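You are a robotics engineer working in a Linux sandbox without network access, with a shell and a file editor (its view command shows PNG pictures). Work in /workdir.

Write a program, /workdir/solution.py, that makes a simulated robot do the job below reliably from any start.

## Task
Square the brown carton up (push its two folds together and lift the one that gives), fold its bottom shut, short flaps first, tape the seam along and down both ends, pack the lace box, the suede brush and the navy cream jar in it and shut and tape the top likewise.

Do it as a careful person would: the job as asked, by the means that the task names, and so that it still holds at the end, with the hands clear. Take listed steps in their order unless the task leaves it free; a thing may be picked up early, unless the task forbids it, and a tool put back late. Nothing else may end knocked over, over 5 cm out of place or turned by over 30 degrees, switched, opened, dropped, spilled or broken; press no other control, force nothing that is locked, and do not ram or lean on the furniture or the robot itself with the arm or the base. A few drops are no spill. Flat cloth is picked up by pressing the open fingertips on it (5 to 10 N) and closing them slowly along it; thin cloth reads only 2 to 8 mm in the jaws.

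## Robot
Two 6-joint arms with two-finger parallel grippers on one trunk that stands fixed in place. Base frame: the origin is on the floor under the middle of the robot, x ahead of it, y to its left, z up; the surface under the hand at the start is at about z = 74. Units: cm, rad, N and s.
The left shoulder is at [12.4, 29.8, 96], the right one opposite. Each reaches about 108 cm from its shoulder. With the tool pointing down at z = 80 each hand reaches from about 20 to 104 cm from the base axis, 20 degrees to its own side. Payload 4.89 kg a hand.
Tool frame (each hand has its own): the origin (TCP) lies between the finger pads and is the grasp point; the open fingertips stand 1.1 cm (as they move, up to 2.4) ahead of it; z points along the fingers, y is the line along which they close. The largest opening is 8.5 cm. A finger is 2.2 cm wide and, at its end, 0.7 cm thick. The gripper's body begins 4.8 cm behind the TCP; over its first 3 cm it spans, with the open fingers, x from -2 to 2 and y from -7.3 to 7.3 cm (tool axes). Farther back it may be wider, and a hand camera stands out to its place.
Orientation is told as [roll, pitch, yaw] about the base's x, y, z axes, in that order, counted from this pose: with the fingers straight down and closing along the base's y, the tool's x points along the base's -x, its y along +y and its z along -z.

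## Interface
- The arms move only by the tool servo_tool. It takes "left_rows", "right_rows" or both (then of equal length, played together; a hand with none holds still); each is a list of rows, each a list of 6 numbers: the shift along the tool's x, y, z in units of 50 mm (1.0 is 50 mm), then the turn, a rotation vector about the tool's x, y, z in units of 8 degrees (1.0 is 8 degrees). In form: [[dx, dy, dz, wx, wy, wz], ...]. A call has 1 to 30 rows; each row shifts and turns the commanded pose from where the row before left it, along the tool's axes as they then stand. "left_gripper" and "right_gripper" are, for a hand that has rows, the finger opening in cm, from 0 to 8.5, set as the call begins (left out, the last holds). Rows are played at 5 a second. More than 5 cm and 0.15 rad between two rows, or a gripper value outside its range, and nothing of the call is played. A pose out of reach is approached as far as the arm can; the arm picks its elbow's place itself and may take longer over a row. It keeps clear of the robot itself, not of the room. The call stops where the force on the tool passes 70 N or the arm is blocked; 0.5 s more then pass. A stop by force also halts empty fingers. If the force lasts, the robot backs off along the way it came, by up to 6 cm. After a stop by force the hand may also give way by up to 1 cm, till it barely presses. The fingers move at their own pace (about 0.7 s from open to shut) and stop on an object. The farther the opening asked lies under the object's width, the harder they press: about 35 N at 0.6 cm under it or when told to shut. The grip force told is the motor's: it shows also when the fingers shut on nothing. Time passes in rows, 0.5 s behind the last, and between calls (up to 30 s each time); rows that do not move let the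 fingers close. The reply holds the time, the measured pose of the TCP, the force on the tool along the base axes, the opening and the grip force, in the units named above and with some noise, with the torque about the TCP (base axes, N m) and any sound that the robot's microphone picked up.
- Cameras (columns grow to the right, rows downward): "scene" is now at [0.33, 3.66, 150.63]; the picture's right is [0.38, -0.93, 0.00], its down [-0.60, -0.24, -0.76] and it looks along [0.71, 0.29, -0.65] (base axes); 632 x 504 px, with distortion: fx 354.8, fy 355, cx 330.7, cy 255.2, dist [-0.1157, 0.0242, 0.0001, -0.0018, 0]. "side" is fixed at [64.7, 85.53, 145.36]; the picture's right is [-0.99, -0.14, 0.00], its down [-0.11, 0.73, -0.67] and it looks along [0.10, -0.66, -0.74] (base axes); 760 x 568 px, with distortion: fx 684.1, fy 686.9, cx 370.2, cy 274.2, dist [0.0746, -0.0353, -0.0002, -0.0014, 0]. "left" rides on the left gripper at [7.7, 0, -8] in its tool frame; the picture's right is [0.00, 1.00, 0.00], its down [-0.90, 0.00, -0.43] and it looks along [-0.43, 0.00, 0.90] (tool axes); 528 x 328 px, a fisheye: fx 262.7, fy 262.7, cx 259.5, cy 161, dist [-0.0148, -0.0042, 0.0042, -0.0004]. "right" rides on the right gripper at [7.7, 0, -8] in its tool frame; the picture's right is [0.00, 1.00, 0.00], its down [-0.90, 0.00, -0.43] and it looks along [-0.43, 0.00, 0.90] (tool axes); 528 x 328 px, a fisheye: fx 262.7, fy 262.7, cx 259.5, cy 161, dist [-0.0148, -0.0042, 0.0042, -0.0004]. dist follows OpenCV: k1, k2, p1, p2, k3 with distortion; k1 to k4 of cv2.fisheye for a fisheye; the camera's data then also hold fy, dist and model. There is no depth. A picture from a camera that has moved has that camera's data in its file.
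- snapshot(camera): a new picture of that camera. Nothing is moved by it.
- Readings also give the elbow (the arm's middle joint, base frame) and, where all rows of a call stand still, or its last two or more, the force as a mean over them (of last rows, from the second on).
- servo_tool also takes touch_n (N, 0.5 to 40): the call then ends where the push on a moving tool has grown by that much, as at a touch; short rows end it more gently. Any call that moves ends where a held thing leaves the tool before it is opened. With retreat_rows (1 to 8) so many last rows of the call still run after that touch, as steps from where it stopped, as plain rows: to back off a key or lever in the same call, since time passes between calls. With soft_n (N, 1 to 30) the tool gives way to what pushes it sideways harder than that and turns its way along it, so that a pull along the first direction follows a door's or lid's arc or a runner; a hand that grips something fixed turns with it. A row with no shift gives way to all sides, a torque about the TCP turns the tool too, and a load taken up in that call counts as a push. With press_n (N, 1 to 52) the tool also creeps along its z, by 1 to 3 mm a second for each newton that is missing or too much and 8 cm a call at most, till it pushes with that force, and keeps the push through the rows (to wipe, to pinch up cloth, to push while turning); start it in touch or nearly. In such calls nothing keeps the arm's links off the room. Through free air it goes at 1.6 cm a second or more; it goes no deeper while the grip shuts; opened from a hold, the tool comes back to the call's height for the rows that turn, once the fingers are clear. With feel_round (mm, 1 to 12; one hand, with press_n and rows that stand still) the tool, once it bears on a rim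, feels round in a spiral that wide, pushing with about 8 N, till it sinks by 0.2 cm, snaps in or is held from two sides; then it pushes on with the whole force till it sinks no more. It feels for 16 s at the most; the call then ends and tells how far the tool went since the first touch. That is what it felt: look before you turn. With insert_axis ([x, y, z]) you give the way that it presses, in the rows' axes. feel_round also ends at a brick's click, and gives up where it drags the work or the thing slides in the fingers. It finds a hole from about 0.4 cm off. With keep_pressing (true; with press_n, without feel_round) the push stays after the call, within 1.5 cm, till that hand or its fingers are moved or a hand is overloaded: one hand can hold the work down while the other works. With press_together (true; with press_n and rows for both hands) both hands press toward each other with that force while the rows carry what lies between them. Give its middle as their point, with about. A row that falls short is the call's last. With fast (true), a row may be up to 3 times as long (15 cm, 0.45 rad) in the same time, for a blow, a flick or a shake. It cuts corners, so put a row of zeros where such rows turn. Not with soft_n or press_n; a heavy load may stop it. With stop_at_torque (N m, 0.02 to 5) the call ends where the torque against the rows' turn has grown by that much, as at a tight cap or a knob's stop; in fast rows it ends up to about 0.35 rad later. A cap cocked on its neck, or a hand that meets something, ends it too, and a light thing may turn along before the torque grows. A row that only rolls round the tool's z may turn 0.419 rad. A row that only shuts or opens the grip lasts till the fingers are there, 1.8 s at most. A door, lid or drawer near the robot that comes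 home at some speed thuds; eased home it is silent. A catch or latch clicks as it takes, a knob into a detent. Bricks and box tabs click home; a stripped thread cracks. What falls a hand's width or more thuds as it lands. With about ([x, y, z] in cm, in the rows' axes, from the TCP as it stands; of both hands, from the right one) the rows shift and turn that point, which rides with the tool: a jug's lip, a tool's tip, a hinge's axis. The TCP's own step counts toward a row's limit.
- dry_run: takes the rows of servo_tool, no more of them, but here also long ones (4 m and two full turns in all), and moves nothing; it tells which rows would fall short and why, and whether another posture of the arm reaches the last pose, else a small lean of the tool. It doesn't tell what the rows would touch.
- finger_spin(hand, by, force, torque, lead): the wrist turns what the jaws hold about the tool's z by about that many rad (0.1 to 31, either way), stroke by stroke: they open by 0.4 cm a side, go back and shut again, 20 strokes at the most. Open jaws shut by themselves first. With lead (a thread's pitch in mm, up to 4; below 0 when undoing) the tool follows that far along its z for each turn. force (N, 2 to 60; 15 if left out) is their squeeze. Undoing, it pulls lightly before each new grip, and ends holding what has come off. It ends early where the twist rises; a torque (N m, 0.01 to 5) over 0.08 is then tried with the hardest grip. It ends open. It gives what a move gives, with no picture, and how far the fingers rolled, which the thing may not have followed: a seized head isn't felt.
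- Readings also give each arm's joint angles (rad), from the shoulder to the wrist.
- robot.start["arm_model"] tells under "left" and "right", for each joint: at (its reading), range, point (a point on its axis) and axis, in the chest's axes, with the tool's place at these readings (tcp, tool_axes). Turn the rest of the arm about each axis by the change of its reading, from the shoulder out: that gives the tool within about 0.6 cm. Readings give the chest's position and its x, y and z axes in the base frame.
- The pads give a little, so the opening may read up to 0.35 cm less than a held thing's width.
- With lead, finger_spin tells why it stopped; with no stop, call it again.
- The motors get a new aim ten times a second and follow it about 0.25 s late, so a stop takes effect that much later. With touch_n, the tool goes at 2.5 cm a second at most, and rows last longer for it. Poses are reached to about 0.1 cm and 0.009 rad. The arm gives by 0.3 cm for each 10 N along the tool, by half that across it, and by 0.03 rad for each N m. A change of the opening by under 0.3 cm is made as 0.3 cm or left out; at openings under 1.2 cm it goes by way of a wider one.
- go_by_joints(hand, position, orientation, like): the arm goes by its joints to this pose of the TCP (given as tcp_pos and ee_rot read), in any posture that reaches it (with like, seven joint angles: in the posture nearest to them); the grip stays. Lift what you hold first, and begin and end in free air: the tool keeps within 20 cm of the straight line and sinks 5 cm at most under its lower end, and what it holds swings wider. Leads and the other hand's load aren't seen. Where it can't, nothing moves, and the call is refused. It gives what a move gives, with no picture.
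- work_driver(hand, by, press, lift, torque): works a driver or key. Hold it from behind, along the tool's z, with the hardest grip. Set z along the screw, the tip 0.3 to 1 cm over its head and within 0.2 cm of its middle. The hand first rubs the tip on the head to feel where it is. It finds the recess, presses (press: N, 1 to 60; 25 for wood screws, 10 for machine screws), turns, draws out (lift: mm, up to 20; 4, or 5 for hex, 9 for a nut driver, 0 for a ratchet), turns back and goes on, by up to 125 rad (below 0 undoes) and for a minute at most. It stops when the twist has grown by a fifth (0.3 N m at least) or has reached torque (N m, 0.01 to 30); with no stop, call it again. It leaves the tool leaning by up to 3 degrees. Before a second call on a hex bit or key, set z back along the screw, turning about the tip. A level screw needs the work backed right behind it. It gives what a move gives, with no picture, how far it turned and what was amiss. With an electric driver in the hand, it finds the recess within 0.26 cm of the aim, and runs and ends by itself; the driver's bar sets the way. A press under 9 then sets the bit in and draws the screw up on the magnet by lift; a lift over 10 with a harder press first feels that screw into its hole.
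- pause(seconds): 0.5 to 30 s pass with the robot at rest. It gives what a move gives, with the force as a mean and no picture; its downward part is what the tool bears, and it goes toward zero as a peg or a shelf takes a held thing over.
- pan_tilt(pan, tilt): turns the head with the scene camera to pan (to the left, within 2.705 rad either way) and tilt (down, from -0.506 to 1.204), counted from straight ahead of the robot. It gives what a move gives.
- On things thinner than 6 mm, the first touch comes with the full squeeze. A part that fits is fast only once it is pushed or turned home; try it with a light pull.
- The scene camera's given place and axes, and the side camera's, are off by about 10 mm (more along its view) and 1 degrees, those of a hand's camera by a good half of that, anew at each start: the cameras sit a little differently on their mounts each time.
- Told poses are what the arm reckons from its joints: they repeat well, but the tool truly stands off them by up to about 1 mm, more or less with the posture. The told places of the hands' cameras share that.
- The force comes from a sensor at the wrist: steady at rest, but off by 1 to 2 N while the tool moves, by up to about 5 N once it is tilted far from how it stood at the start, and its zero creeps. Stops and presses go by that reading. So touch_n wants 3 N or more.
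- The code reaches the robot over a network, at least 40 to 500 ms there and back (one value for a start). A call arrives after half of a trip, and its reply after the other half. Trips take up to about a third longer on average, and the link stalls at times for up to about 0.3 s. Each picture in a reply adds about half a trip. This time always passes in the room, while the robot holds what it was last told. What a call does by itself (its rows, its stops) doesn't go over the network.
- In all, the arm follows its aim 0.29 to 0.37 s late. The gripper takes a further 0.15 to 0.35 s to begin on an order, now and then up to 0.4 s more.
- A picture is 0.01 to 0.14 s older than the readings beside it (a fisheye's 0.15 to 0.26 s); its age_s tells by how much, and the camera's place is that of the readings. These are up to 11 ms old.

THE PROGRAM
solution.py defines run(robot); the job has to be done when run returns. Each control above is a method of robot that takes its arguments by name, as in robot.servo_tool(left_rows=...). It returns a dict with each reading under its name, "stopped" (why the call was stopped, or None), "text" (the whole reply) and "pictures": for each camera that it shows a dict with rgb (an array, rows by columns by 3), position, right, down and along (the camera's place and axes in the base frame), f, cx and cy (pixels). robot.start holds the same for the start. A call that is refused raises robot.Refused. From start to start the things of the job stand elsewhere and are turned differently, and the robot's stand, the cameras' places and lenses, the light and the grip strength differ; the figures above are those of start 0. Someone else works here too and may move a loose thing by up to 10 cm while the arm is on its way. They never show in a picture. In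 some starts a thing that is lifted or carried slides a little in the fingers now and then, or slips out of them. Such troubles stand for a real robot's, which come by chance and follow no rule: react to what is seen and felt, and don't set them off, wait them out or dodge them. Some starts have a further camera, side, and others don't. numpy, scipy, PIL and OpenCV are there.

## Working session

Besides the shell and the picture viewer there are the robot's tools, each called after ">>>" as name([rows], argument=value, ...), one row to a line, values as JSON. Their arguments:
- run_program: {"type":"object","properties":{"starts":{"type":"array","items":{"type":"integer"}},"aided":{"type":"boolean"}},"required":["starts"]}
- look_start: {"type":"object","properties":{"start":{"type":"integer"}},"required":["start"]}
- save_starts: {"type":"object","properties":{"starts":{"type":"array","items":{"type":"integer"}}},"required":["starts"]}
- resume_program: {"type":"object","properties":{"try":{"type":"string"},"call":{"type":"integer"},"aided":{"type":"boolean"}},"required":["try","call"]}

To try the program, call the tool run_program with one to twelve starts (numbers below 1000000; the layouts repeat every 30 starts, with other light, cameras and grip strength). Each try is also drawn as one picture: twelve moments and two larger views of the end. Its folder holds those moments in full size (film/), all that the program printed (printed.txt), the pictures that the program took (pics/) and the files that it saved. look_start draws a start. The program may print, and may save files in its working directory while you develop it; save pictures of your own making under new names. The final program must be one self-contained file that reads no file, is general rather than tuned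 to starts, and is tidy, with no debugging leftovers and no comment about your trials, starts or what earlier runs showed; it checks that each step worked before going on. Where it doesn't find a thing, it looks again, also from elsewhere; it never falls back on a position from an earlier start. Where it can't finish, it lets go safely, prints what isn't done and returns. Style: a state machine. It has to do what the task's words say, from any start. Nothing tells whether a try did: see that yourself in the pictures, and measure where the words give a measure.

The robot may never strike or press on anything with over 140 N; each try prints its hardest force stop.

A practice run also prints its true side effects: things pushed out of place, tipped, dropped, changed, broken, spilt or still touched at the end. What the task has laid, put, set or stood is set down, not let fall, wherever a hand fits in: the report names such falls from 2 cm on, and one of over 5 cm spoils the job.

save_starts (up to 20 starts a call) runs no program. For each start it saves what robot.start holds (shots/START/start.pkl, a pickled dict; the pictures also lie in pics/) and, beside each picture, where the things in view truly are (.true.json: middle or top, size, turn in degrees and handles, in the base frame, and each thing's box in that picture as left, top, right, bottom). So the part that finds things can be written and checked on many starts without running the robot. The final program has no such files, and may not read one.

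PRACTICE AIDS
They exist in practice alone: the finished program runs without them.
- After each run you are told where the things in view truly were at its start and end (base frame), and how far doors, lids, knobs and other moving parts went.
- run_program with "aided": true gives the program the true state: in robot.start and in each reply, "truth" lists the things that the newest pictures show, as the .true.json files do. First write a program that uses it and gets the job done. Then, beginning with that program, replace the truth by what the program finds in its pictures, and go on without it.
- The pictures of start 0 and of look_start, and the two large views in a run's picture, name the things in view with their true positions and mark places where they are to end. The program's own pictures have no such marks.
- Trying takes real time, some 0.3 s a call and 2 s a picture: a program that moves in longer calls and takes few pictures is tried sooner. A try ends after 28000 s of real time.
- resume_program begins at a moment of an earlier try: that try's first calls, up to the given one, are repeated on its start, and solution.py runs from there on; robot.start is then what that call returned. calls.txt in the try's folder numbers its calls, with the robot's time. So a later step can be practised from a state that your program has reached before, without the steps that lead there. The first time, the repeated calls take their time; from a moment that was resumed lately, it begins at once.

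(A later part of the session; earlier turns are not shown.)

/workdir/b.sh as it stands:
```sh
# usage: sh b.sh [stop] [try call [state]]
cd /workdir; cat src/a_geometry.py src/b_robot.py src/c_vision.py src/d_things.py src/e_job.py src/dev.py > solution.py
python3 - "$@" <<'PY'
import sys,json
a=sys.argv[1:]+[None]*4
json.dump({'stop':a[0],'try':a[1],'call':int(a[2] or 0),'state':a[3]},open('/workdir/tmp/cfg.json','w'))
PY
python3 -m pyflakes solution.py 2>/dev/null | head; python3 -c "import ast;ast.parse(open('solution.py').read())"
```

>>> resume_program(try="062_start142", call=78, aided=true)

```text
start 142: the program ran to its end; ended at 265 s after 29 calls; force stops 0; side effects: none; picture: runs/063_start142/film.png
truly, at the start (base frame, cm): lace box middle [78.3, 1.4, 75.3], turned 5.0 degrees; brown carton inside top [81.6, 36.0, 82.8], turned -104.0 degrees; suede brush middle [100.9, 5.3, 76.0], turned 84.0 degrees; navy cream jar middle [69.1, 3.4, 76.1], turned -155.0 degrees; brown carton left bottom flap middle [78.0, 40.6, 74.9], turned to 0.0 degrees (shut 90.0, open 0.0); brown carton front bottom flap middle [76.8, 37.3, 74.2], turned to 0.0 degrees (shut 90.0, open 0.0); brown carton back bottom flap middle [72.5, 20.8, 75.2], turned to 0.0 degrees (shut 90.0, open 0.0); brown carton left wall middle [86.8, 38.3, 74.9], turned to 2.0 degrees (shut 90.0, open 0.0); brown carton right bottom flap middle [72.0, 17.3, 74.5], turned to -0.0 degrees (shut 90.0, open 0.0); brown carton back wall middle [81.6, 18.5, 75.2], turned to 178.0 degrees (shut 90.0, open 0.0); red tape gun middle [87.9, 58.7, 76.9], turned 12.0 degrees
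truly, at the end (base frame, cm): brown carton middle [65.6, 27.6, 87.6], turned -90.0 degrees; lace box middle [78.3, 1.4, 75.3], turned 5.0 degrees; brown carton inside top [74.3, 27.7, 92.1], turned -90.0 degrees; suede brush middle [91.6, 14.0, 76.0], turned -179.0 degrees; navy cream jar middle [88.9, 4.0, 76.1], turned -141.0 degrees; brown carton right wall middle [74.4, 15.4, 87.6], turned to 89.5 degrees (shut 90.0, open 0.0); brown carton left wall middle [74.2, 39.8, 87.6], turned to 89.5 degrees (shut 90.0, open 0.0); brown carton left bottom flap middle [74.2, 39.8, 96.6], turned to 0.0 degrees (shut 90.0, open 0.0); brown carton right bottom flap middle [74.3, 15.4, 96.6], turned to 0.0 degrees (shut 90.0, open 0.0); brown carton right top flap middle [74.3, 15.4, 78.7], turned to -0.0 degrees (shut 90.0, open 0.0); brown carton left top flap middle [74.2, 39.8, 78.7], turned to 0.0 degrees (shut 90.0, open 0.0); brown carton back wall middle [83.0, 27.6, 87.6], turned to 90.5 degrees (shut 90.0, open 0.0); brown carton back bottom flap middle [83.0, 27.6, 97.0], turned to 0.0 degrees (shut 90.0, open 0.0); brown carton front bottom flap middle [65.6, 27.6, 97.0], turned to 0.2 degrees (shut 90.0, open 0.0); red tape gun middle [87.9, 58.7, 76.9], turned 12.0 degrees; brown carton back top flap middle [82.9, 27.6, 78.3], turned to 0.3 degrees (shut 90.0, open 0.0)
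truly, parts that move: brown carton left bottom flap turns from 90 (shut) to 0 (open) degrees: 0 at the start, 0 to 0 on the way, 0 at the end; brown carton front bottom flap turns from 90 (shut) to 0 (open) degrees: 0 at the start, 0 to 0.2 on the way, 0.2 at the end; brown carton back bottom flap turns from 90 (shut) to 0 (open) degrees: 0 at the start, 0 to 0 on the way, 0 at the end; brown carton left wall turns from 90 (shut) to 0 (open) degrees: 2 at the start, 2 to 135 on the way, 89.5 at the end; brown carton right bottom flap turns from 90 (shut) to 0 (open) degrees: -0 at the start, -0 to -0 on the way, 0 at the end; brown carton back wall turns from 90 (shut) to 0 (open) degrees: 178 at the start, 45 to 178 on the way, 90.5 at the end; brown carton back top flap turns from 90 (shut) to 0 (open) degrees: 0 at the start, 0 to 0.3 on the way, 0.3 at the end; brown carton front top flap turns from 90 (shut) to 0 (open) degrees: 0 at the start, 0 to 1 on the way, 0.9 at the end
```

```bash
cd /workdir && cat runs/063_start142/log.txt; grep -n "square" runs/063_start142/trace.txt | cut -c1-200
```

```text
[78 t189 cpu1] square flat (69.5,30.1,-1.5) 
[95 t234 cpu2] square squared (69.5,27.6,0.0) bbf0 btf0 bw99 fbf0 ftf1 lbf0 ltf0 lw81 rbf0
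[97 t237 cpu3] stand squared (70.4,24.6,1.5) bbf0 btf0 bw99 fbf0 ftf1 lbf0 ltf0 lw81 rbf0 rtf-0 rw81
[107 t265 cpu4] short_flaps bottom open (74.3,27.6,0.0) bbf0 btf0 bw90 fbf0 ftf1 lbf0 ltf0 lw90 rbf0 rtf-0 rw90
[107 t265] end bbf0 btf0 bw90 fbf0 ftf1 lbf0 ltf0 lw90 rbf0 rtf-0 rw90
1:## [78 t189 cpu1] square flat (69.5,30.1,-1.5) 
4:81 t197 square:1279>travel:361 17 L(68.4,52.4,83.3) F(0.2,-0.4,0.3) o4.0 
5:82 t201 square:1280>travel:361 16 R(69.0,12.2,84.7) F(-0.8,0.2,1.4) o8.5 
6:83 t204 square:1281 2 L(68.4,52.3,77.8) F(-0.7,-0.6,-0.2) o4.0 R(69.0,12.2,79.3) F(-0.5,0.7,1.4) o8.5 
7:84 t206 square:1283 6 L(68.3,52.3,76.4) F(0.0,-0.6,0.0) o4.0 R(69.0,12.2,77.7) F(-0.6,0.5,1.4) o8.5 
8:85 t208 square:1285 7 L(68.3,51.8,76.4) F(-1.7,13.0,-0.4) o4.0 R(69.1,13.2,77.8) F(0.9,-13.2,0.3) o8.6 
9:86 t215 square:1302 30 L(68.4,41.4,76.5) F(-1.6,1.5,0.2) o4.0 R(68.9,15.7,93.8) F(-1.1,-1.1,2.1) o8.5 
10:87 t219 square:1302 16 L(68.3,41.6,76.5) F(-1.4,6.9,-1.9) o4.0 R(70.2,19.8,89.7) F(-2.0,-5.9,8.5) o8.6 
11:88 t220 square:1304>press:275 4 R(70.2,19.8,89.7) F(-1.6,-5.9,12.5) o8.7 L(68.3,41.6,76.5) F(-1.2,7.1,-1.8) o4.0 
12:89 t222 square:1304>press:275 4 R(70.2,19.8,89.5) F(-1.3,-5.0,14.4) o8.7 L(68.3,41.6,76.5) F(-1.4,7.7,-2.3) o4.0 
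13:90 t224 square:1306 7 L(62.3,57.3,96.5) F(-1.4,-0.5,0.3) o4.0 R(70.2,20.1,89.3) F(-0.6,1.0,11.2) o8.7 
14:91 t225 square:1307 4 R(70.1,22.2,88.8) F(-1.5,-0.3,3.9) o8.6 STOP stopped in row 2 (right hand): the held thing left the tool; the comma stopped in row 2 (right hand): the held thing left the tool
15:92 t226 square:1307 2 R(69.9,25.1,87.7) F(-1.7,-0.3,2.6) o8.6 
16:93 t229 square:1308 17 R(70.0,27.7,86.5) F(-2.8,-0.7,3.6) o8.5 STOP stopped in row 13 (right hand): the force on the tool changed by as mu
17:94 t231 square:1309 9 R(70.3,17.7,89.4) F(-2.3,1.5,7.6) o8.6 
18:95 t234 square:1310 9 R(67.4,7.8,95.2) F(-1.9,1.0,2.1) o8.5 
19:## [95 t234 cpu2] square squared (69.5,27.6,0.0) bbf0 btf0 bw99 fbf0 ftf1 lbf0 ltf0 lw81 rbf0
22:## [97 t237 cpu3] stand squared (70.4,24.6,1.5) bbf0 btf0 bw99 fbf0 ftf1 lbf0 ltf0 lw81 rbf0 rtf-0 rw81
```

```bash
cd /workdir && sh b.sh
```

```text
(no output)
```

>>> run_program(starts=[144,145,146,147,148,149,157,159,164,172,174,167], aided=false)

```text
start 144: the program ran to its end; ended at 852 s after 337 calls; force stops 0; side effects: none; picture: runs/064_start144/film.png
truly, at the start (base frame, cm): lace box middle [98.1, -1.1, 75.3], turned 8.0 degrees; brown carton inside top [68.3, 34.5, 82.8], turned -92.0 degrees; suede brush middle [78.6, 1.9, 76.0], turned 165.0 degrees; navy cream jar middle [68.6, 1.4, 76.1], turned -67.0 degrees; brown carton left bottom flap middle [63.8, 38.1, 74.9], turned to 0.0 degrees (shut 90.0, open 0.0); brown carton front bottom flap middle [63.4, 34.6, 74.2], turned to 0.0 degrees (shut 90.0, open 0.0); brown carton left wall middle [72.8, 37.8, 74.9], turned to 2.0 degrees (shut 90.0, open 0.0); brown carton back bottom flap middle [62.9, 17.6, 75.2], turned to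 0.0 degrees (shut 90.0, open 0.0); brown carton right bottom flap middle [63.2, 14.1, 74.5], turned to -0.0 degrees (shut 90.0, open 0.0); brown carton back wall middle [72.3, 17.4, 75.2], turned to 178.0 degrees (shut 90.0, open 0.0); brown carton left top flap middle [81.8, 37.6, 74.9], turned to 0.0 degrees (shut 90.0, open 0.0); brown carton front top flap middle [82.1, 34.1, 74.2], turned to 0.0 degrees (shut 90.0, open 0.0); brown carton right wall middle [72.2, 13.8, 74.5], turned to 2.0 degrees (shut 90.0, open 0.0); polishing cloth middle [81.1, -20.9, 76.1], its own corners [[75.2, -13.9, 74.2], [73.0, -23.5, 74.2], [88.2, -21.1, 74.2], [86.5, -9.6, 74.3]], 30% lying open; brown carton back top flap middle [81.6, 17.1, 75.2], turned to 0.0 degrees (shut 90.0, open 0.0); brown carton right top flap middle [81.2, 13.6, 74.5], turned to -0.0 degrees (shut 90.0, open 0.0)
truly, at the end (base frame, cm): brown carton middle [77.7, 29.7, 79.2], turned -88.0 degrees; lace box middle [71.4, 33.5, 76.0], turned 1.0 degrees; brown carton inside top [69.1, 29.4, 74.8], turned -88.0 degrees; suede brush middle [71.2, 27.4, 76.5], turned -179.0 degrees; navy cream jar middle [64.0, 31.0, 76.6], turned -39.0 degrees; brown carton left top flap middle [68.7, 37.6, 83.3], turned to 98.3 degrees (shut 90.0, open 0.0); brown carton back top flap middle [64.7, 29.8, 84.3], turned to 90.5 degrees (shut 90.0, open 0.0); brown carton left wall middle [68.7, 41.8, 79.2], turned to 91.7 degrees (shut 90.0, open 0.0); brown carton back wall middle [60.4, 29.7, 79.2], turned to 88.3 degrees (shut 90.0, open 0.0); brown cream jar middle [67.4, -48.6, 76.9], turned 0.0 degrees; brown carton left bottom flap middle [68.7, 37.5, 74.5], turned to 89.7 degrees (shut 90.0, open 0.0); brown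 carton front top flap middle [73.4, 29.5, 84.3], turned to 90.3 degrees (shut 90.0, open 0.0); brown carton back bottom flap middle [64.7, 29.8, 74.2], turned to 90.0 degrees (shut 90.0, open 0.0); brown carton right top flap middle [69.4, 21.8, 83.5], turned to 95.3 degrees (shut 90.0, open 0.0); black cream jar middle [75.2, -48.6, 76.9], turned 0.0 degrees
truly, parts that move: brown carton left bottom flap turns from 90 (shut) to 0 (open) degrees: 0 at the start, 0 to 166.9 on the way, 89.7 at the end; brown carton front bottom flap turns from 90 (shut) to 0 (open) degrees: 0 at the start, -1.5 to 90.4 on the way, 90 at the end; brown carton left wall turns from 90 (shut) to 0 (open) degrees: 2 at the start, 2 to 135 on the way, 91.7 at the end; brown carton back bottom flap turns from 90 (shut) to 0 (open) degrees: 0 at the start, -1.5 to 90.5 on the way, 90 at the end; brown carton right bottom flap turns from 90 (shut) to 0 (open) degrees: -0 at the start, -0 to 162.3 on the way, 89.7 at the end; brown carton back wall turns from 90 (shut) to 0 (open) degrees: 178 at the start, 45 to 178 on the way, 88.3 at the end; brown carton left top flap turns from 90 (shut) to 0 (open) degrees: 0 at the start, 0 to 168.2 on the way, 98.3 at the end; brown carton front top flap turns from 90 (shut) to 0 (open) degrees: 0 at the start, -1.5 to 90.5 on the way, 90.3 at the end

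start 145: the program ran to its end; ended at 976 s after 384 calls; force stops 0; side effects: none; picture: runs/064_start145/film.png
truly, at the start (base frame, cm): lace box middle [100.1, 6.6, 75.3], turned 73.0 degrees; brown carton inside top [73.8, 33.2, 82.8], turned -70.0 degrees; suede brush middle [81.4, -1.3, 76.1], turned 137.0 degrees; navy cream jar middle [66.5, 6.0, 76.1], turned -126.0 degrees; brown carton left bottom flap middle [68.3, 35.0, 74.9], turned to 0.0 degrees (shut 90.0, open 0.0); brown carton front bottom flap middle [69.1, 31.5, 74.2], turned to 0.0 degrees (shut 90.0, open 0.0); brown carton left wall middle [76.8, 38.0, 74.9], turned to 2.0 degrees (shut 90.0, open 0.0); brown carton right bottom flap middle [76.4, 12.4, 74.5], turned to -0.0 degrees (shut 90.0, open 0.0); brown carton back bottom flap middle [74.9, 15.6, 75.2], turned to 0.0 degrees (shut 90.0, open 0.0); brown carton left top flap middle [85.2, 41.1, 74.9], turned to 0.0 degrees (shut 90.0, open 0.0); polishing cloth middle [86.1, -20.9, 76.1], its own corners [[80.2, -13.9, 74.2], [78.0, -23.5, 74.2], [93.2, -21.1, 74.2], [91.5, -9.6, 74.3]], 30% lying open; brown carton front top flap middle [86.8, 37.9, 74.2], turned to 0.0 degrees (shut 90.0, open 0.0); brown carton back wall middle [83.7, 18.7, 75.2], turned to 178.0 degrees (shut 90.0, open 0.0)
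truly, at the end (base frame, cm): brown carton middle [82.7, 27.3, 79.2], turned -88.0 degrees; lace box middle [76.2, 31.0, 76.0], turned 2.0 degrees; brown carton inside top [74.0, 27.0, 74.8], turned -88.0 degrees; suede brush middle [76.5, 25.1, 76.5], turned -179.0 degrees; navy cream jar middle [69.3, 28.7, 76.6], turned 114.0 degrees; brown carton left top flap middle [73.6, 35.2, 83.3], turned to 97.8 degrees (shut 90.0, open 0.0); brown carton back top flap middle [69.6, 27.5, 84.3], turned to 90.4 degrees (shut 90.0, open 0.0); brown carton left wall middle [73.6, 39.5, 79.2], turned to 91.9 degrees (shut 90.0, open 0.0); brown carton back wall middle [65.3, 27.3, 79.2], turned to 88.1 degrees (shut 90.0, open 0.0); brown cream jar middle [72.4, -48.6, 76.9], turned 0.0 degrees
truly, parts that move: brown carton left bottom flap turns from 90 (shut) to 0 (open) degrees: 0 at the start, 0 to 168.2 on the way, 89.7 at the end; brown carton front bottom flap turns from 90 (shut) to 0 (open) degrees: 0 at the start, -1.5 to 90.4 on the way, 90 at the end; brown carton left wall turns from 90 (shut) to 0 (open) degrees: 2 at the start, 2 to 135 on the way, 91.9 at the end; brown carton right bottom flap turns from 90 (shut) to 0 (open) degrees: -0 at the start, -0 to 167 on the way, 89.7 at the end; brown carton back bottom flap turns from 90 (shut) to 0 (open) degrees: 0 at the start, -1.1 to 90.5 on the way, 90 at the end; brown carton left top flap turns from 90 (shut) to 0 (open) degrees: 0 at the start, 0 to 167.3 on the way, 97.8 at the end; brown carton front top flap turns from 90 (shut) to 0 (open) degrees: 0 at the start, -1.8 to 90.4 on the way, 90.3 at the end; brown carton back wall turns from 90 (shut) to 0 (open) degrees: 178 at the start, 45 to 178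 on the way, 88.1 at the end

start 146: the program ran to its end; ended at 883 s after 360 calls; force stops 0; side effects: none; picture: runs/064_start146/film.png
truly, at the start (base frame, cm): lace box middle [96.0, 7.9, 75.3], turned 100.0 degrees; brown carton inside top [72.8, 36.0, 82.8], turned -90.0 degrees; suede brush middle [90.0, -2.7, 76.1], turned 48.0 degrees; navy cream jar middle [76.2, -2.5, 76.2], turned 88.0 degrees; brown carton left bottom flap middle [68.3, 39.5, 74.9], turned to 0.0 degrees (shut 90.0, open 0.0); brown carton front bottom flap middle [67.9, 36.0, 74.2], turned to 0.0 degrees (shut 90.0, open 0.0); brown carton left wall middle [77.3, 39.5, 74.9], turned to 2.0 degrees (shut 90.0, open 0.0); red tape gun middle [82.2, 57.4, 76.9], turned 10.0 degrees; brown cream jar middle [67.4, -48.6, 76.9], turned 0.0 degrees; brown carton left top flap middle [86.3, 39.5, 74.9], turned to 0.0 degrees (shut 90.0, open 0.0); brown carton back bottom flap middle [67.9, 19.0, 75.2], turned to 0.0 degrees (shut 90.0, open 0.0); brown carton front top flap middle [86.7, 36.0, 74.2], turned to 0.0 degrees (shut 90.0, open 0.0); shine brush middle [71.2, -56.3, 76.8], turned 0.0 degrees; brown carton back wall middle [77.3, 19.0, 75.2], turned to 178.0 degrees (shut 90.0, open 0.0); brown carton right bottom flap middle [68.3, 15.5, 74.5], turned to -0.0 degrees (shut 90.0, open 0.0); black cream jar middle [75.2, -48.6, 76.9], turned 0.0 degrees
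truly, at the end (base frame, cm): brown carton middle [77.6, 29.5, 79.2], turned -88.0 degrees; lace box middle [71.1, 33.3, 76.0], turned -178.0 degrees; brown carton inside top [68.9, 29.2, 74.8], turned -88.0 degrees; suede brush middle [71.1, 27.2, 76.5], turned -178.0 degrees; navy cream jar middle [64.1, 30.6, 76.6], turned 155.0 degrees; brown carton left top flap middle [68.5, 37.3, 83.3], turned to 97.9 degrees (shut 90.0, open 0.0); brown carton left wall middle [68.4, 41.5, 79.2], turned to 91.3 degrees (shut 90.0, open 0.0); brown carton back top flap middle [64.5, 29.4, 84.3], turned to 90.5 degrees (shut 90.0, open 0.0); brown carton back wall middle [60.2, 29.2, 79.2], turned to 88.7 degrees (shut 90.0, open 0.0); brown cream jar middle [67.4, -48.6, 76.9], turned 0.0 degrees; brown carton left bottom flap middle [68.5, 37.2, 74.5], turned to 89.7 degrees (shut 90.0, open 0.0); brown carton front top flap middle [73.2, 29.3, 84.3], turned to 90.3 degrees (shut 90.0, open 0.0); brown carton back bottom flap middle [64.5, 29.4, 74.2], turned to 90.0 degrees (shut 90.0, open 0.0); black cream jar middle [75.2, -48.6, 76.9], turned 0.0 degrees; brown carton right top flap middle [69.3, 21.5, 83.5], turned to 95.3 degrees (shut 90.0, open 0.0)
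truly, parts that move: brown carton left bottom flap turns from 90 (shut) to 0 (open) degrees: 0 at the start, 0 to 167.9 on the way, 89.7 at the end; brown carton front bottom flap turns from 90 (shut) to 0 (open) degrees: 0 at the start, -1.5 to 90.5 on the way, 90 at the end; brown carton left wall turns from 90 (shut) to 0 (open) degrees: 2 at the start, 2 to 135 on the way, 91.3 at the end; brown carton left top flap turns from 90 (shut) to 0 (open) degrees: 0 at the start, 0 to 168.3 on the way, 97.9 at the end; brown carton back bottom flap turns from 90 (shut) to 0 (open) degrees: 0 at the start, -1.4 to 90.6 on the way, 90 at the end; brown carton front top flap turns from 90 (shut) to 0 (open) degrees: 0 at the start, -1.7 to 90.5 on the way, 90.3 at the end; brown carton back wall turns from 90 (shut) to 0 (open) degrees: 178 at the start, 45 to 178 on the way, 88.7 at the end; brown carton right bottom flap turns from 90 (shut) to 0 (open) degrees: -0 at the start, -0 to 163.9 on the way, 89.7 at the end

start 147: the program ran to its end; ended at 344 s after 151 calls; force stops 0; side effects: none; picture: runs/064_start147/film.png
truly, at the start (base frame, cm): brown carton middle [77.1, 35.2, 74.2], turned -76.0 degrees; lace box middle [94.5, -1.2, 75.3], turned -2.0 degrees; brown carton inside top [72.7, 34.1, 82.8], turned -76.0 degrees; suede brush middle [78.5, -0.6, 76.1], turned 33.0 degrees; navy cream jar middle [67.9, 1.7, 76.1], turned -92.0 degrees; brown carton left bottom flap middle [67.5, 36.5, 74.9], turned to 0.0 degrees (shut 90.0, open 0.0); brown carton front bottom flap middle [68.0, 33.0, 74.2], turned to 0.0 degrees (shut 90.0, open 0.0); brown carton right bottom flap middle [73.2, 13.1, 74.5], turned to -0.0 degrees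 (shut 90.0, open 0.0); brown carton back bottom flap middle [72.0, 16.5, 75.2], turned to 0.0 degrees (shut 90.0, open 0.0); brown carton left wall middle [76.2, 38.6, 74.9], turned to 2.0 degrees (shut 90.0, open 0.0); brown carton back wall middle [81.1, 18.7, 75.2], turned to 178.0 degrees (shut 90.0, open 0.0); polishing cloth middle [86.1, -20.8, 76.1], its own corners [[80.2, -13.8, 74.2], [78.0, -23.5, 74.2], [93.2, -21.0, 74.2], [91.5, -9.5, 74.3]], 30% lying open; brown carton left top flap middle [85.0, 40.7, 74.9], turned to 0.0 degrees (shut 90.0, open 0.0); brown carton front top flap middle [86.2, 37.4, 74.2], turned to 0.0 degrees (shut 90.0, open 0.0)
truly, at the end (base frame, cm): brown carton middle [68.6, 39.3, 74.2], turned -89.0 degrees; lace box middle [94.8, -2.6, 75.4], turned -1.0 degrees; brown carton inside top [64.1, 39.2, 82.8], turned -89.0 degrees; suede brush middle [78.5, -0.6, 76.1], turned 33.0 degrees; navy cream jar middle [67.9, 1.7, 76.1], turned -92.0 degrees; brown carton left bottom flap middle [59.5, 42.6, 74.9], turned to 0.0 degrees (shut 90.0, open 0.0); brown carton front bottom flap middle [59.2, 39.0, 74.2], turned to 0.2 degrees (shut 90.0, open 0.0); brown carton left wall middle [68.5, 42.8, 74.9], turned to 2.0 degrees (shut 90.0, open 0.0); brown cream jar middle [72.4, -48.6, 76.9], turned 0.0 degrees; brown carton back bottom flap middle [59.6, 22.1, 75.2], turned to 0.0 degrees (shut 90.0, open 0.0); brown carton left top flap middle [77.5, 43.0, 74.9], turned to 0.0 degrees (shut 90.0, open 0.0)
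truly, parts that move: brown carton left bottom flap turns from 90 (shut) to 0 (open) degrees: 0 at the start, 0 to 0 on the way, 0 at the end; brown carton front bottom flap turns from 90 (shut) to 0 (open) degrees: 0 at the start, 0 to 0.2 on the way, 0.2 at the end; brown carton right bottom flap turns from 90 (shut) to 0 (open) degrees: -0 at the start, -0 to -0 on the way, 0 at the end; brown carton back bottom flap turns from 90 (shut) to 0 (open) degrees: 0 at the start, 0 to 0 on the way, 0 at the end; brown carton left wall turns from 90 (shut) to 0 (open) degrees: 2 at the start, 2 to 2 on the way, 2 at the end; brown carton back wall turns from 90 (shut) to 0 (open) degrees: 178 at the start, 178 to 178 on the way, 178 at the end; brown carton left top flap turns from 90 (shut) to 0 (open) degrees: 0 at the start, 0 to 0 on the way, 0 at the end; brown carton front top flap turns from 90 (shut) to 0 (open) degrees: 0 at the start, 0 to 0 on the way, 0 at the end

start 148: the program ran to its end; ended at 841 s after 345 calls; force stops 0; side effects: none; picture: runs/064_start148/film.png
truly, at the start (base frame, cm): brown carton middle [79.7, 33.4, 74.2], turned -84.0 degrees; lace box middle [93.9, 1.7, 75.3], turned 22.0 degrees; brown carton inside top [75.2, 32.9, 82.8], turned -84.0 degrees; suede brush middle [81.3, -1.4, 76.1], turned -135.0 degrees; navy cream jar middle [71.4, 0.6, 76.1], turned 81.0 degrees; brown carton left bottom flap middle [70.4, 36.0, 74.9], turned to 0.0 degrees (shut 90.0, open 0.0); brown carton front bottom flap middle [70.3, 32.4, 74.2], turned to 0.0 degrees (shut 90.0, open 0.0); brown carton left wall middle [79.3, 36.9, 74.9], turned to 2.0 degrees (shut 90.0, open 0.0); brown carton back bottom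 flap middle [72.0, 15.5, 75.2], turned to 0.0 degrees (shut 90.0, open 0.0); brown carton right bottom flap middle [72.8, 12.1, 74.5], turned to -0.0 degrees (shut 90.0, open 0.0); brown carton back wall middle [81.4, 16.5, 75.2], turned to 178.0 degrees (shut 90.0, open 0.0); polishing cloth middle [81.1, -20.9, 76.1], its own corners [[75.2, -13.9, 74.2], [73.0, -23.5, 74.2], [88.2, -21.1, 74.2], [86.5, -9.6, 74.3]], 30% lying open; brown carton left top flap middle [88.3, 37.8, 74.9], turned to 0.0 degrees (shut 90.0, open 0.0); brown carton front top flap middle [89.0, 34.3, 74.2], turned to 0.0 degrees (shut 90.0, open 0.0); red tape gun middle [83.2, 58.2, 76.9], turned 11.0 degrees
truly, at the end (base frame, cm): brown carton middle [77.6, 29.5, 79.2], turned -89.0 degrees; lace box middle [71.1, 33.4, 76.0], turned 1.0 degrees; brown carton inside top [68.9, 29.3, 74.8], turned -89.0 degrees; suede brush middle [71.1, 27.4, 76.5], turned -179.0 degrees; navy cream jar middle [64.0, 31.0, 76.6], turned 115.0 degrees; brown carton left top flap middle [68.6, 37.4, 83.3], turned to 98.1 degrees (shut 90.0, open 0.0); brown carton back top flap middle [64.6, 29.6, 84.3], turned to 90.5 degrees (shut 90.0, open 0.0); brown carton left wall middle [68.6, 41.7, 79.2], turned to 91.3 degrees (shut 90.0, open 0.0); brown carton back wall middle [60.2, 29.5, 79.2], turned to 88.7 degrees (shut 90.0, open 0.0); brown cream jar middle [67.4, -48.6, 76.9], turned 0.0 degrees; brown carton left bottom flap middle [68.6, 37.4, 74.5], turned to 89.7 degrees (shut 90.0, open 0.0); brown carton front top flap middle [73.3, 29.4, 84.3], turned to 90.4 degrees (shut 90.0, open 0.0); brown carton back bottom flap middle [64.6, 29.6, 74.2], turned to 90.0 degrees (shut 90.0, open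 0.0); brown carton right top flap middle [69.2, 21.6, 83.4], turned to 96.2 degrees (shut 90.0, open 0.0); black cream jar middle [75.2, -48.6, 76.9], turned 0.0 degrees
truly, parts that move: brown carton left bottom flap turns from 90 (shut) to 0 (open) degrees: 0 at the start, 0 to 166.1 on the way, 89.7 at the end; brown carton front bottom flap turns from 90 (shut) to 0 (open) degrees: 0 at the start, -1.5 to 90.5 on the way, 90 at the end; brown carton left wall turns from 90 (shut) to 0 (open) degrees: 2 at the start, 2 to 135 on the way, 91.3 at the end; brown carton back bottom flap turns from 90 (shut) to 0 (open) degrees: 0 at the start, -1.4 to 90.5 on the way, 90 at the end; brown carton right bottom flap turns from 90 (shut) to 0 (open) degrees: -0 at the start, -0 to 164.4 on the way, 89.7 at the end; brown carton back wall turns from 90 (shut) to 0 (open) degrees: 178 at the start, 45 to 178 on the way, 88.7 at the end; brown carton left top flap turns from 90 (shut) to 0 (open) degrees: 0 at the start, 0 to 167.9 on the way, 98.1 at the end; brown carton front top flap turns from 90 (shut) to 0 (open) degrees: 0 at the start, -1.6 to 90.5 on the way, 90.4 at the end

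start 149: the program ran to its end; ended at 1058 s after 379 calls; force stops 0; side effects: none; picture: runs/064_start149/film.png
truly, at the start (base frame, cm): lace box middle [103.0, 2.3, 75.3], turned 100.0 degrees; brown carton inside top [79.8, 29.8, 82.8], turned -113.0 degrees; suede brush middle [94.0, -0.7, 76.1], turned -116.0 degrees; navy cream jar middle [71.5, -1.5, 76.1], turned 98.0 degrees; brown carton left bottom flap middle [77.0, 34.8, 74.9], turned to 0.0 degrees (shut 90.0, open 0.0); brown carton front bottom flap middle [75.3, 31.7, 74.2], turned to 0.0 degrees (shut 90.0, open 0.0); brown carton right bottom flap middle [67.8, 12.6, 74.5], turned to -0.0 degrees (shut 90.0, open 0.0); brown carton back bottom flap middle [68.7, 16.0, 75.2], turned to 0.0 degrees (shut 90.0, open 0.0); brown carton right wall middle [76.1, 9.1, 74.5], turned to 2.0 degrees (shut 90.0, open 0.0); brown carton back wall middle [77.4, 12.4, 75.2], turned to 178.0 degrees (shut 90.0, open 0.0); brown carton left wall middle [85.3, 31.3, 74.9], turned to 2.0 degrees (shut 90.0, open 0.0); brown carton right top flap middle [84.4, 5.7, 74.5], turned to -0.0 degrees (shut 90.0, open 0.0); polishing cloth middle [86.1, -20.9, 76.1], its own corners [[80.2, -13.9, 74.2], [78.0, -23.5, 74.2], [93.2, -21.1, 74.2], [91.5, -9.6, 74.3]], 30% lying open
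truly, at the end (base frame, cm): brown carton middle [82.6, 27.5, 79.2], turned -89.0 degrees; lace box middle [76.4, 31.3, 76.0], turned 1.0 degrees; brown carton inside top [74.0, 27.2, 74.8], turned -89.0 degrees; suede brush middle [76.2, 25.3, 76.5], turned -179.0 degrees; navy cream jar middle [68.6, 28.9, 76.6], turned 125.0 degrees; brown carton left top flap middle [73.7, 35.3, 83.2], turned to 99.1 degrees (shut 90.0, open 0.0); brown carton back top flap middle [69.6, 27.5, 84.3], turned to 90.6 degrees (shut 90.0, open 0.0); brown carton left wall middle [73.6, 39.6, 79.2], turned to 91.1 degrees (shut 90.0, open 0.0); brown carton back wall middle [65.3, 27.4, 79.2], turned to 88.9 degrees (shut 90.0, open 0.0); brown cream jar middle [72.4, -48.6, 76.9], turned 0.0 degrees
truly, parts that move: brown carton left bottom flap turns from 90 (shut) to 0 (open) degrees: 0 at the start, 0 to 165.5 on the way, 89.7 at the end; brown carton front bottom flap turns from 90 (shut) to 0 (open) degrees: 0 at the start, -1.5 to 90.6 on the way, 90 at the end; brown carton right bottom flap turns from 90 (shut) to 0 (open) degrees: -0 at the start, -0 to 165 on the way, 89.7 at the end; brown carton back bottom flap turns from 90 (shut) to 0 (open) degrees: 0 at the start, -1.4 to 90.6 on the way, 90 at the end; brown carton right wall turns from 90 (shut) to 0 (open) degrees: 2 at the start, 2 to 135 on the way, 91.1 at the end; brown carton back wall turns from 90 (shut) to 0 (open) degrees: 178 at the start, 45 to 178 on the way, 88.9 at the end; brown carton left wall turns from 90 (shut) to 0 (open) degrees: 2 at the start, 2 to 135 on the way, 91.1 at the end; brown carton right top flap turns from 90 (shut) to 0 (open) degrees: -0 at the start, -0 to 161.5 on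 the way, 95.9 at the end

start 157: the program ran to its end; ended at 1413 s after 517 calls; force stops 0; side effects: none; picture: runs/064_start157/film.png
truly, at the start (base frame, cm): brown carton middle [84.6, 35.2, 74.2], turned -93.0 degrees; lace box middle [104.8, 4.1, 75.3], turned -177.0 degrees; brown carton inside top [80.2, 35.4, 82.8], turned -93.0 degrees; suede brush middle [88.3, 0.3, 76.0], turned 3.0 degrees; navy cream jar middle [77.2, 3.2, 76.1], turned -24.0 degrees; brown carton left bottom flap middle [75.8, 39.2, 74.9], turned to 0.0 degrees (shut 90.0, open 0.0); brown carton right bottom flap middle [74.5, 15.2, 74.5], turned to -0.0 degrees (shut 90.0, open 0.0); brown carton front bottom flap middle [75.3, 35.7, 74.2], turned to 0.0 degrees (shut 90.0, open 0.0); brown carton back bottom flap middle [74.3, 18.8, 75.2], turned to 0.0 degrees (shut 90.0, open 0.0); polishing cloth middle [91.1, -20.9, 76.1], its own corners [[85.2, -13.9, 74.2], [83.0, -23.6, 74.2], [98.2, -21.1, 74.2], [96.5, -9.6, 74.3]], 30% lying open; brown carton left wall middle [84.8, 38.7, 74.9], turned to 2.0 degrees (shut 90.0, open 0.0); brown carton back wall middle [83.6, 18.2, 75.2], turned to 178.0 degrees (shut 90.0, open 0.0)
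truly, at the end (base frame, cm): brown carton middle [87.7, 22.4, 79.2], turned -89.0 degrees; lace box middle [81.4, 26.0, 76.0], turned -179.0 degrees; brown carton inside top [79.1, 22.2, 74.8], turned -89.0 degrees; suede brush middle [81.5, 20.1, 76.5], turned 1.0 degrees; navy cream jar middle [74.0, 23.6, 76.6], turned 48.0 degrees
truly, parts that move: brown carton left bottom flap turns from 90 (shut) to 0 (open) degrees: 0 at the start, 0 to 167.3 on the way, 89.7 at the end; brown carton right bottom flap turns from 90 (shut) to 0 (open) degrees: -0 at the start, -0 to 165 on the way, 89.7 at the end; brown carton front bottom flap turns from 90 (shut) to 0 (open) degrees: 0 at the start, -1.5 to 90.7 on the way, 90 at the end; brown carton back bottom flap turns from 90 (shut) to 0 (open) degrees: 0 at the start, -1.5 to 90.8 on the way, 90 at the end; brown carton left wall turns from 90 (shut) to 0 (open) degrees: 2 at the start, 2 to 135 on the way, 89.8 at the end; brown carton back wall turns from 90 (shut) to 0 (open) degrees: 178 at the start, 45 to 178 on the way, 90.2 at the end; brown carton back top flap turns from 90 (shut) to 0 (open) degrees: 0 at the start, 0 to 90.7 on the way, 90.6 at the end; brown carton front top flap turns from 90 (shut) to 0 (open) degrees: 0 at the start, -1.8 to 90.7 on the way, 90.6 at the end

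start 159: the program ran to its end; ended at 956 s after 374 calls; force stops 0; side effects: none; picture: runs/064_start159/film.png
truly, at the start (base frame, cm): lace box middle [98.3, 6.7, 75.3], turned -159.0 degrees; brown carton inside top [82.3, 38.1, 82.8], turned -85.0 degrees; suede brush middle [86.1, 2.3, 76.0], turned -98.0 degrees; navy cream jar middle [73.9, 2.9, 76.1], turned 39.0 degrees; brown carton left bottom flap middle [77.5, 41.2, 74.9], turned to 0.0 degrees (shut 90.0, open 0.0); brown carton front bottom flap middle [77.4, 37.7, 74.2], turned to 0.0 degrees (shut 90.0, open 0.0)
truly, at the end (base frame, cm): brown carton middle [87.6, 22.4, 79.2], turned -88.0 degrees; lace box middle [81.0, 26.1, 76.0], turned 1.0 degrees; brown carton inside top [78.9, 22.1, 74.8], turned -88.0 degrees; suede brush middle [81.3, 20.2, 76.5], turned 2.0 degrees; navy cream jar middle [73.5, 23.8, 76.6], turned 82.0 degrees
truly, parts that move: brown carton left bottom flap turns from 90 (shut) to 0 (open) degrees: 0 at the start, 0 to 167.8 on the way, 89.7 at the end; brown carton front bottom flap turns from 90 (shut) to 0 (open) degrees: 0 at the start, 0 to 90.5 on the way, 90 at the end; brown carton right bottom flap turns from 90 (shut) to 0 (open) degrees: -0 at the start, -0 to 163.4 on the way, 89.7 at the end; brown carton back bottom flap turns from 90 (shut) to 0 (open) degrees: 0 at the start, 0 to 90.5 on the way, 90 at the end; brown carton right wall turns from 90 (shut) to 0 (open) degrees: 2 at the start, 2 to 135 on the way, 91.4 at the end; brown carton back wall turns from 90 (shut) to 0 (open) degrees: 178 at the start, 45 to 178 on the way, 88.6 at the end; brown carton right top flap turns from 90 (shut) to 0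 (open) degrees: -0 at the start, -0 to 163 on the way, 95.6 at the end; brown carton back top flap turns from 90 (shut) to 0 (open) degrees: 0 at the start, -0.2 to 90.6 on the way, 90.5 at the end

start 164: the program ran to its end; ended at 833 s after 342 calls; force stops 0; side effects: none; picture: runs/064_start164/film.png
truly, at the start (base frame, cm): brown carton middle [71.0, 41.3, 74.2], turned -88.0 degrees; lace box middle [93.3, 17.9, 75.3], turned -83.0 degrees; brown carton inside top [66.6, 41.1, 82.8], turned -88.0 degrees; suede brush middle [80.5, 6.8, 76.0], turned 52.0 degrees; navy cream jar middle [64.4, 8.8, 76.1], turned -64.0 degrees; brown carton back bottom flap middle [62.3, 24.0, 75.2], turned to 0.0 degrees (shut 90.0, open 0.0); brown carton back wall middle [71.6, 24.3, 75.2], turned to 178.0 degrees (shut 90.0, open 0.0); brown carton left bottom flap middle [61.9, 44.5, 74.9], turned to 0.0 degrees (shut 90.0, open 0.0); polishing cloth middle [81.1, -15.8, 76.1], its own corners [[75.2, -8.8, 74.2], [73.0, -18.5, 74.2], [88.2, -16.0, 74.2], [86.5, -4.5, 74.3]], 30% lying open; brown carton front bottom flap middle [61.6, 41.0, 74.2], turned to 0.0 degrees (shut 90.0, open 0.0); brown carton back top flap middle [81.0, 24.7, 75.2], turned to 0.0 degrees (shut 90.0, open 0.0); brown carton left wall middle [70.9, 44.8, 74.9], turned to 2.0 degrees (shut 90.0, open 0.0)
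truly, at the end (base frame, cm): brown carton middle [77.6, 31.8, 79.2], turned -89.0 degrees; lace box middle [71.3, 35.8, 76.0], turned 1.0 degrees; brown carton inside top [69.0, 31.6, 74.8], turned -89.0 degrees; suede brush middle [71.3, 29.8, 76.5], turned 1.0 degrees; navy cream jar middle [63.9, 33.4, 76.6], turned 2.0 degrees; brown carton left top flap middle [68.6, 39.8, 83.3], turned to 97.7 degrees (shut 90.0, open 0.0); brown carton back top flap middle [64.6, 32.0, 84.3], turned to 90.4 degrees (shut 90.0, open 0.0); brown carton left wall middle [68.7, 44.0, 79.2], turned to 91.8 degrees (shut 90.0, open 0.0); brown carton back wall middle [60.3, 31.9, 79.2], turned to 88.2 degrees (shut 90.0, open 0.0); brown cream jar middle [67.4, -43.6, 76.9], turned 0.0 degrees; brown carton front top flap middle [73.3, 31.7, 84.3], turned to 90.3 degrees (shut 90.0, open 0.0); brown carton left bottom flap middle [68.6, 39.7, 74.5], turned to 89.7 degrees (shut 90.0, open 0.0); brown carton back bottom flap middle [64.6, 32.0, 74.2], turned to 90.0 degrees (shut 90.0, open 0.0); brown carton right top flap middle [69.3, 24.0, 83.5], turned to 95.5 degrees (shut 90.0, open 0.0); black cream jar middle [75.2, -43.6, 76.9], turned 0.0 degrees; shine brush middle [71.2, -51.3, 76.8], turned 0.0 degrees
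truly, parts that move: brown carton back bottom flap turns from 90 (shut) to 0 (open) degrees: 0 at the start, -1.5 to 90.5 on the way, 90 at the end; brown carton back wall turns from 90 (shut) to 0 (open) degrees: 178 at the start, 45 to 178 on the way, 88.2 at the end; brown carton left bottom flap turns from 90 (shut) to 0 (open) degrees: 0 at the start, 0 to 167.1 on the way, 89.7 at the end; brown carton front bottom flap turns from 90 (shut) to 0 (open) degrees: 0 at the start, -1.5 to 90.4 on the way, 90 at the end; brown carton back top flap turns from 90 (shut) to 0 (open) degrees: 0 at the start, 0 to 90.5 on the way, 90.4 at the end; brown carton left wall turns from 90 (shut) to 0 (open) degrees: 2 at the start, 2 to 135 on the way, 91.8 at the end; brown carton front top flap turns from 90 (shut) to 0 (open) degrees: 0 at the start, -1.8 to 90.4 on the way, 90.3 at the end; brown carton right bottom flap turns from 90 (shut) to 0 (open) degrees: -0 at the start, -0 to 165.9 on the way, 89.7 at the end

start 172: the program ran to its end; ended at 1188 s after 398 calls; force stops 0; side effects: none; picture: runs/064_start172/film.png
truly, at the start (base frame, cm): brown carton middle [85.9, 34.9, 74.2], turned -104.0 degrees; lace box middle [78.3, 1.4, 75.3], turned 5.0 degrees; brown carton inside top [81.6, 36.0, 82.8], turned -104.0 degrees; suede brush middle [100.9, 5.3, 76.0], turned 84.0 degrees; navy cream jar middle [69.1, 3.4, 76.1], turned -155.0 degrees; brown carton right bottom flap middle [72.0, 17.3, 74.5], turned to -0.0 degrees (shut 90.0, open 0.0); brown carton back bottom flap middle [72.5, 20.8, 75.2], turned to 0.0 degrees (shut 90.0, open 0.0); brown carton front bottom flap middle [76.8, 37.3, 74.2], turned to 0.0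 degrees (shut 90.0, open 0.0); brown carton left bottom flap middle [78.0, 40.6, 74.9], turned to 0.0 degrees (shut 90.0, open 0.0); polishing cloth middle [86.1, -20.9, 76.1], its own corners [[80.2, -13.9, 74.2], [78.0, -23.5, 74.2], [93.2, -21.1, 74.2], [91.5, -9.6, 74.3]], 30% lying open
truly, at the end (base frame, cm): brown carton middle [82.8, 27.8, 79.2], turned -88.0 degrees; lace box middle [76.5, 31.4, 76.0], turned 2.0 degrees; brown carton inside top [74.1, 27.5, 74.8], turned -88.0 degrees; suede brush middle [76.6, 25.6, 76.5], turned 1.0 degrees; navy cream jar middle [68.9, 29.1, 76.6], turned -52.0 degrees; brown carton left top flap middle [73.7, 35.6, 83.2], turned to 99.4 degrees (shut 90.0, open 0.0); brown carton back top flap middle [69.7, 27.8, 84.3], turned to 90.5 degrees (shut 90.0, open 0.0); brown carton left wall middle [73.6, 39.9, 79.2], turned to 91.7 degrees (shut 90.0, open 0.0); brown carton back wall middle [65.4, 27.7, 79.2], turned to 88.3 degrees (shut 90.0, open 0.0); brown cream jar middle [72.4, -48.6, 76.9], turned 0.0 degrees; brown carton left bottom flap middle [73.7, 35.6, 74.5], turned to 89.7 degrees (shut 90.0, open 0.0)
truly, parts that move: brown carton right bottom flap turns from 90 (shut) to 0 (open) degrees: -0 at the start, -0 to 164.4 on the way, 89.7 at the end; brown carton back bottom flap turns from 90 (shut) to 0 (open) degrees: 0 at the start, 0 to 90.5 on the way, 90 at the end; brown carton front bottom flap turns from 90 (shut) to 0 (open) degrees: 0 at the start, 0 to 90.5 on the way, 90 at the end; brown carton left bottom flap turns from 90 (shut) to 0 (open) degrees: 0 at the start, 0 to 166.7 on the way, 89.7 at the end; brown carton back wall turns from 90 (shut) to 0 (open) degrees: 178 at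 the start, 45 to 178 on the way, 88.3 at the end; brown carton back top flap turns from 90 (shut) to 0 (open) degrees: 0 at the start, 0 to 90.5 on the way, 90.5 at the end; brown carton left wall turns from 90 (shut) to 0 (open) degrees: 2 at the start, 2 to 135 on the way, 91.7 at the end; brown carton front top flap turns from 90 (shut) to 0 (open) degrees: 0 at the start, -1.8 to 90.5 on the way, 90.3 at the end

start 174: the program ran to its end; ended at 864 s after 347 calls; force stops 0; side effects: none; picture: runs/064_start174/film.png
truly, at the start (base frame, cm): lace box middle [98.1, -1.1, 75.3], turned 8.0 degrees; brown carton inside top [68.3, 34.5, 82.8], turned -92.0 degrees; suede brush middle [78.6, 1.9, 76.0], turned 165.0 degrees; navy cream jar middle [68.6, 1.4, 76.1], turned -67.0 degrees; brown carton left bottom flap middle [63.8, 38.1, 74.9], turned to 0.0 degrees (shut 90.0, open 0.0); brown carton front bottom flap middle [63.4, 34.6, 74.2], turned to 0.0 degrees (shut 90.0, open 0.0); brown carton back bottom flap middle [62.9, 17.6, 75.2], turned to 0.0 degrees (shut 90.0, open 0.0); brown carton left wall middle [72.8, 37.8, 74.9], turned to 2.0 degrees (shut 90.0, open 0.0); polishing cloth middle [81.1, -20.9, 76.1], its own corners [[75.2, -13.9, 74.2], [73.0, -23.5, 74.2], [88.2, -21.1, 74.2], [86.5, -9.6, 74.3]], 30% lying open; brown carton right bottom flap middle [63.2, 14.1, 74.5], turned to -0.0 degrees (shut 90.0, open 0.0); brown carton back wall middle [72.3, 17.4, 75.2], turned to 178.0 degrees (shut 90.0, open 0.0); brown carton right wall middle [72.2, 13.8, 74.5], turned to 2.0 degrees (shut 90.0, open 0.0); brown carton left top flap middle [81.8, 37.6, 74.9], turned to 0.0 degrees (shut 90.0, open 0.0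)
truly, at the end (base frame, cm): brown carton middle [77.6, 29.2, 79.2], turned -89.0 degrees; lace box middle [71.3, 33.1, 76.0], turned 1.0 degrees; brown carton inside top [68.9, 29.0, 74.8], turned -89.0 degrees; suede brush middle [71.3, 27.1, 76.5], turned -179.0 degrees; navy cream jar middle [63.7, 30.7, 76.6], turned -40.0 degrees; brown carton left top flap middle [68.6, 37.2, 83.3], turned to 98.1 degrees (shut 90.0, open 0.0); brown carton back top flap middle [64.5, 29.4, 84.3], turned to 90.4 degrees (shut 90.0, open 0.0); brown carton left wall middle [68.6, 41.4, 79.2], turned to 91.8 degrees (shut 90.0, open 0.0); brown carton back wall middle [60.2, 29.3, 79.2], turned to 88.2 degrees (shut 90.0, open 0.0); brown cream jar middle [67.4, -48.6, 76.9], turned 0.0 degrees; brown carton left bottom flap middle [68.6, 37.1, 74.5], turned to 89.7 degrees (shut 90.0, open 0.0); brown carton front top flap middle [73.3, 29.1, 84.3], turned to 90.3 degrees (shut 90.0, open 0.0); brown carton back bottom flap middle [64.5, 29.4, 74.2], turned to 90.0 degrees (shut 90.0, open 0.0); black cream jar middle [75.2, -48.6, 76.9], turned 0.0 degrees; brown carton right top flap middle [69.2, 21.4, 83.6], turned to 94.8 degrees (shut 90.0, open 0.0)
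truly, parts that move: brown carton left bottom flap turns from 90 (shut) to 0 (open) degrees: 0 at the start, 0 to 167.8 on the way, 89.7 at the end; brown carton front bottom flap turns from 90 (shut) to 0 (open) degrees: 0 at the start, -1.5 to 90.4 on the way, 90 at the end; brown carton back bottom flap turns from 90 (shut) to 0 (open) degrees: 0 at the start, -1.5 to 90.5 on the way, 90 at the end; brown carton left wall turns from 90 (shut) to 0 (open) degrees: 2 at the start, 2 to 135 on the way, 91.8 at the end; brown carton right bottom flap turns from 90 (shut) to 0 (open) degrees: -0 at the start, -0 to 162.9 on the way, 89.7 at the end; brown carton back wall turns from 90 (shut) to 0 (open) degrees: 178 at the start, 45 to 178 on the way, 88.2 at the end; brown carton right wall turns from 90 (shut) to 0 (open) degrees: 2 at the start, 2 to 135 on the way, 91.8 at the end; brown carton left top flap turns from 90 (shut) to 0 (open) degrees: 0 at the start, 0 to 167.6 on the way, 98.1 at the end

start 167: the program ran to its end; ended at 1045 s after 369 calls; force stops 0; side effects: none; picture: runs/064_start167/film.png
truly, at the start (base frame, cm): brown carton middle [77.4, 38.1, 74.2], turned -80.0 degrees; lace box middle [98.8, 7.7, 75.3], turned -13.0 degrees; brown carton inside top [73.0, 37.3, 82.8], turned -80.0 degrees; suede brush middle [82.0, 3.2, 76.0], turned -171.0 degrees; navy cream jar middle [64.8, 7.9, 76.1], turned -115.0 degrees; brown carton left bottom flap middle [67.9, 40.0, 74.9], turned to 0.0 degrees (shut 90.0, open 0.0); brown carton front bottom flap middle [68.2, 36.5, 74.2], turned to 0.0 degrees (shut 90.0, open 0.0); brown carton left wall middle [76.8, 41.6, 74.9], turned to 2.0 degrees (shut 90.0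, open 0.0); brown carton right bottom flap middle [72.1, 16.4, 74.5], turned to -0.0 degrees (shut 90.0, open 0.0); brown carton back bottom flap middle [71.1, 19.8, 75.2], turned to 0.0 degrees (shut 90.0, open 0.0); brown carton left top flap middle [85.7, 43.1, 74.9], turned to 0.0 degrees (shut 90.0, open 0.0); polishing cloth middle [81.1, -15.9, 76.1], its own corners [[75.2, -8.9, 74.2], [73.0, -18.5, 74.2], [88.2, -16.1, 74.2], [86.5, -4.6, 74.3]], 30% lying open; red tape gun middle [83.4, 63.0, 76.9], turned 8.0 degrees; brown carton front top flap middle [86.7, 39.7, 74.2], turned to 0.0 degrees (shut 90.0, open 0.0); brown carton back wall middle [80.3, 21.4, 75.2], turned to 178.0 degrees (shut 90.0, open 0.0)
truly, at the end (base frame, cm): brown carton middle [78.1, 31.6, 79.2], turned -89.0 degrees; lace box middle [71.5, 35.4, 76.0], turned 0.0 degrees; brown carton inside top [69.4, 31.4, 74.8], turned -89.0 degrees; suede brush middle [71.9, 29.5, 76.5], turned -179.0 degrees; navy cream jar middle [64.4, 33.1, 76.6], turned -86.0 degrees; brown carton left top flap middle [69.0, 39.5, 83.2], turned to 99.4 degrees (shut 90.0, open 0.0); brown carton back top flap middle [65.0, 31.8, 84.3], turned to 90.5 degrees (shut 90.0, open 0.0); brown carton left wall middle [69.1, 43.8, 79.2], turned to 91.7 degrees (shut 90.0, open 0.0); brown carton back wall middle [60.7, 31.7, 79.2], turned to 88.3 degrees (shut 90.0, open 0.0); brown cream jar middle [67.4, -43.6, 76.9], turned 0.0 degrees; brown carton front top flap middle [73.8, 31.5, 84.3], turned to 90.3 degrees (shut 90.0, open 0.0); brown carton left bottom flap middle [69.1, 39.5, 74.5], turned to 89.7 degrees (shut 90.0, open 0.0); brown carton back bottom flap middle [65.0, 31.8, 74.2], turned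 to 90.0 degrees (shut 90.0, open 0.0); black cream jar middle [75.2, -43.6, 76.9], turned 0.0 degrees; shine brush middle [71.2, -51.3, 76.8], turned 0.0 degrees; brown carton right top flap middle [69.7, 23.7, 83.4], turned to 96.7 degrees (shut 90.0, open 0.0)
truly, parts that move: brown carton left bottom flap turns from 90 (shut) to 0 (open) degrees: 0 at the start, 0 to 167.4 on the way, 89.7 at the end; brown carton front bottom flap turns from 90 (shut) to 0 (open) degrees: 0 at the start, -1.5 to 90.4 on the way, 90 at the end; brown carton left wall turns from 90 (shut) to 0 (open) degrees: 2 at the start, 2 to 135 on the way, 91.7 at the end; brown carton right bottom flap turns from 90 (shut) to 0 (open) degrees: -0 at the start, -0 to 163.7 on the way, 89.7 at the end; brown carton back bottom flap turns from 90 (shut) to 0 (open) degrees: 0 at the start, -1.5 to 90.5 on the way, 90 at the end; brown carton left top flap turns from 90 (shut) to 0 (open) degrees: 0 at the start, 0 to 168.2 on the way, 99.4 at the end; brown carton front top flap turns from 90 (shut) to 0 (open) degrees: 0 at the start, -1.7 to 90.5 on the way, 90.3 at the end; brown carton back wall turns from 90 (shut) to 0 (open) degrees: 178 at the start, 45 to 178 on the way, 88.3 at the end
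```

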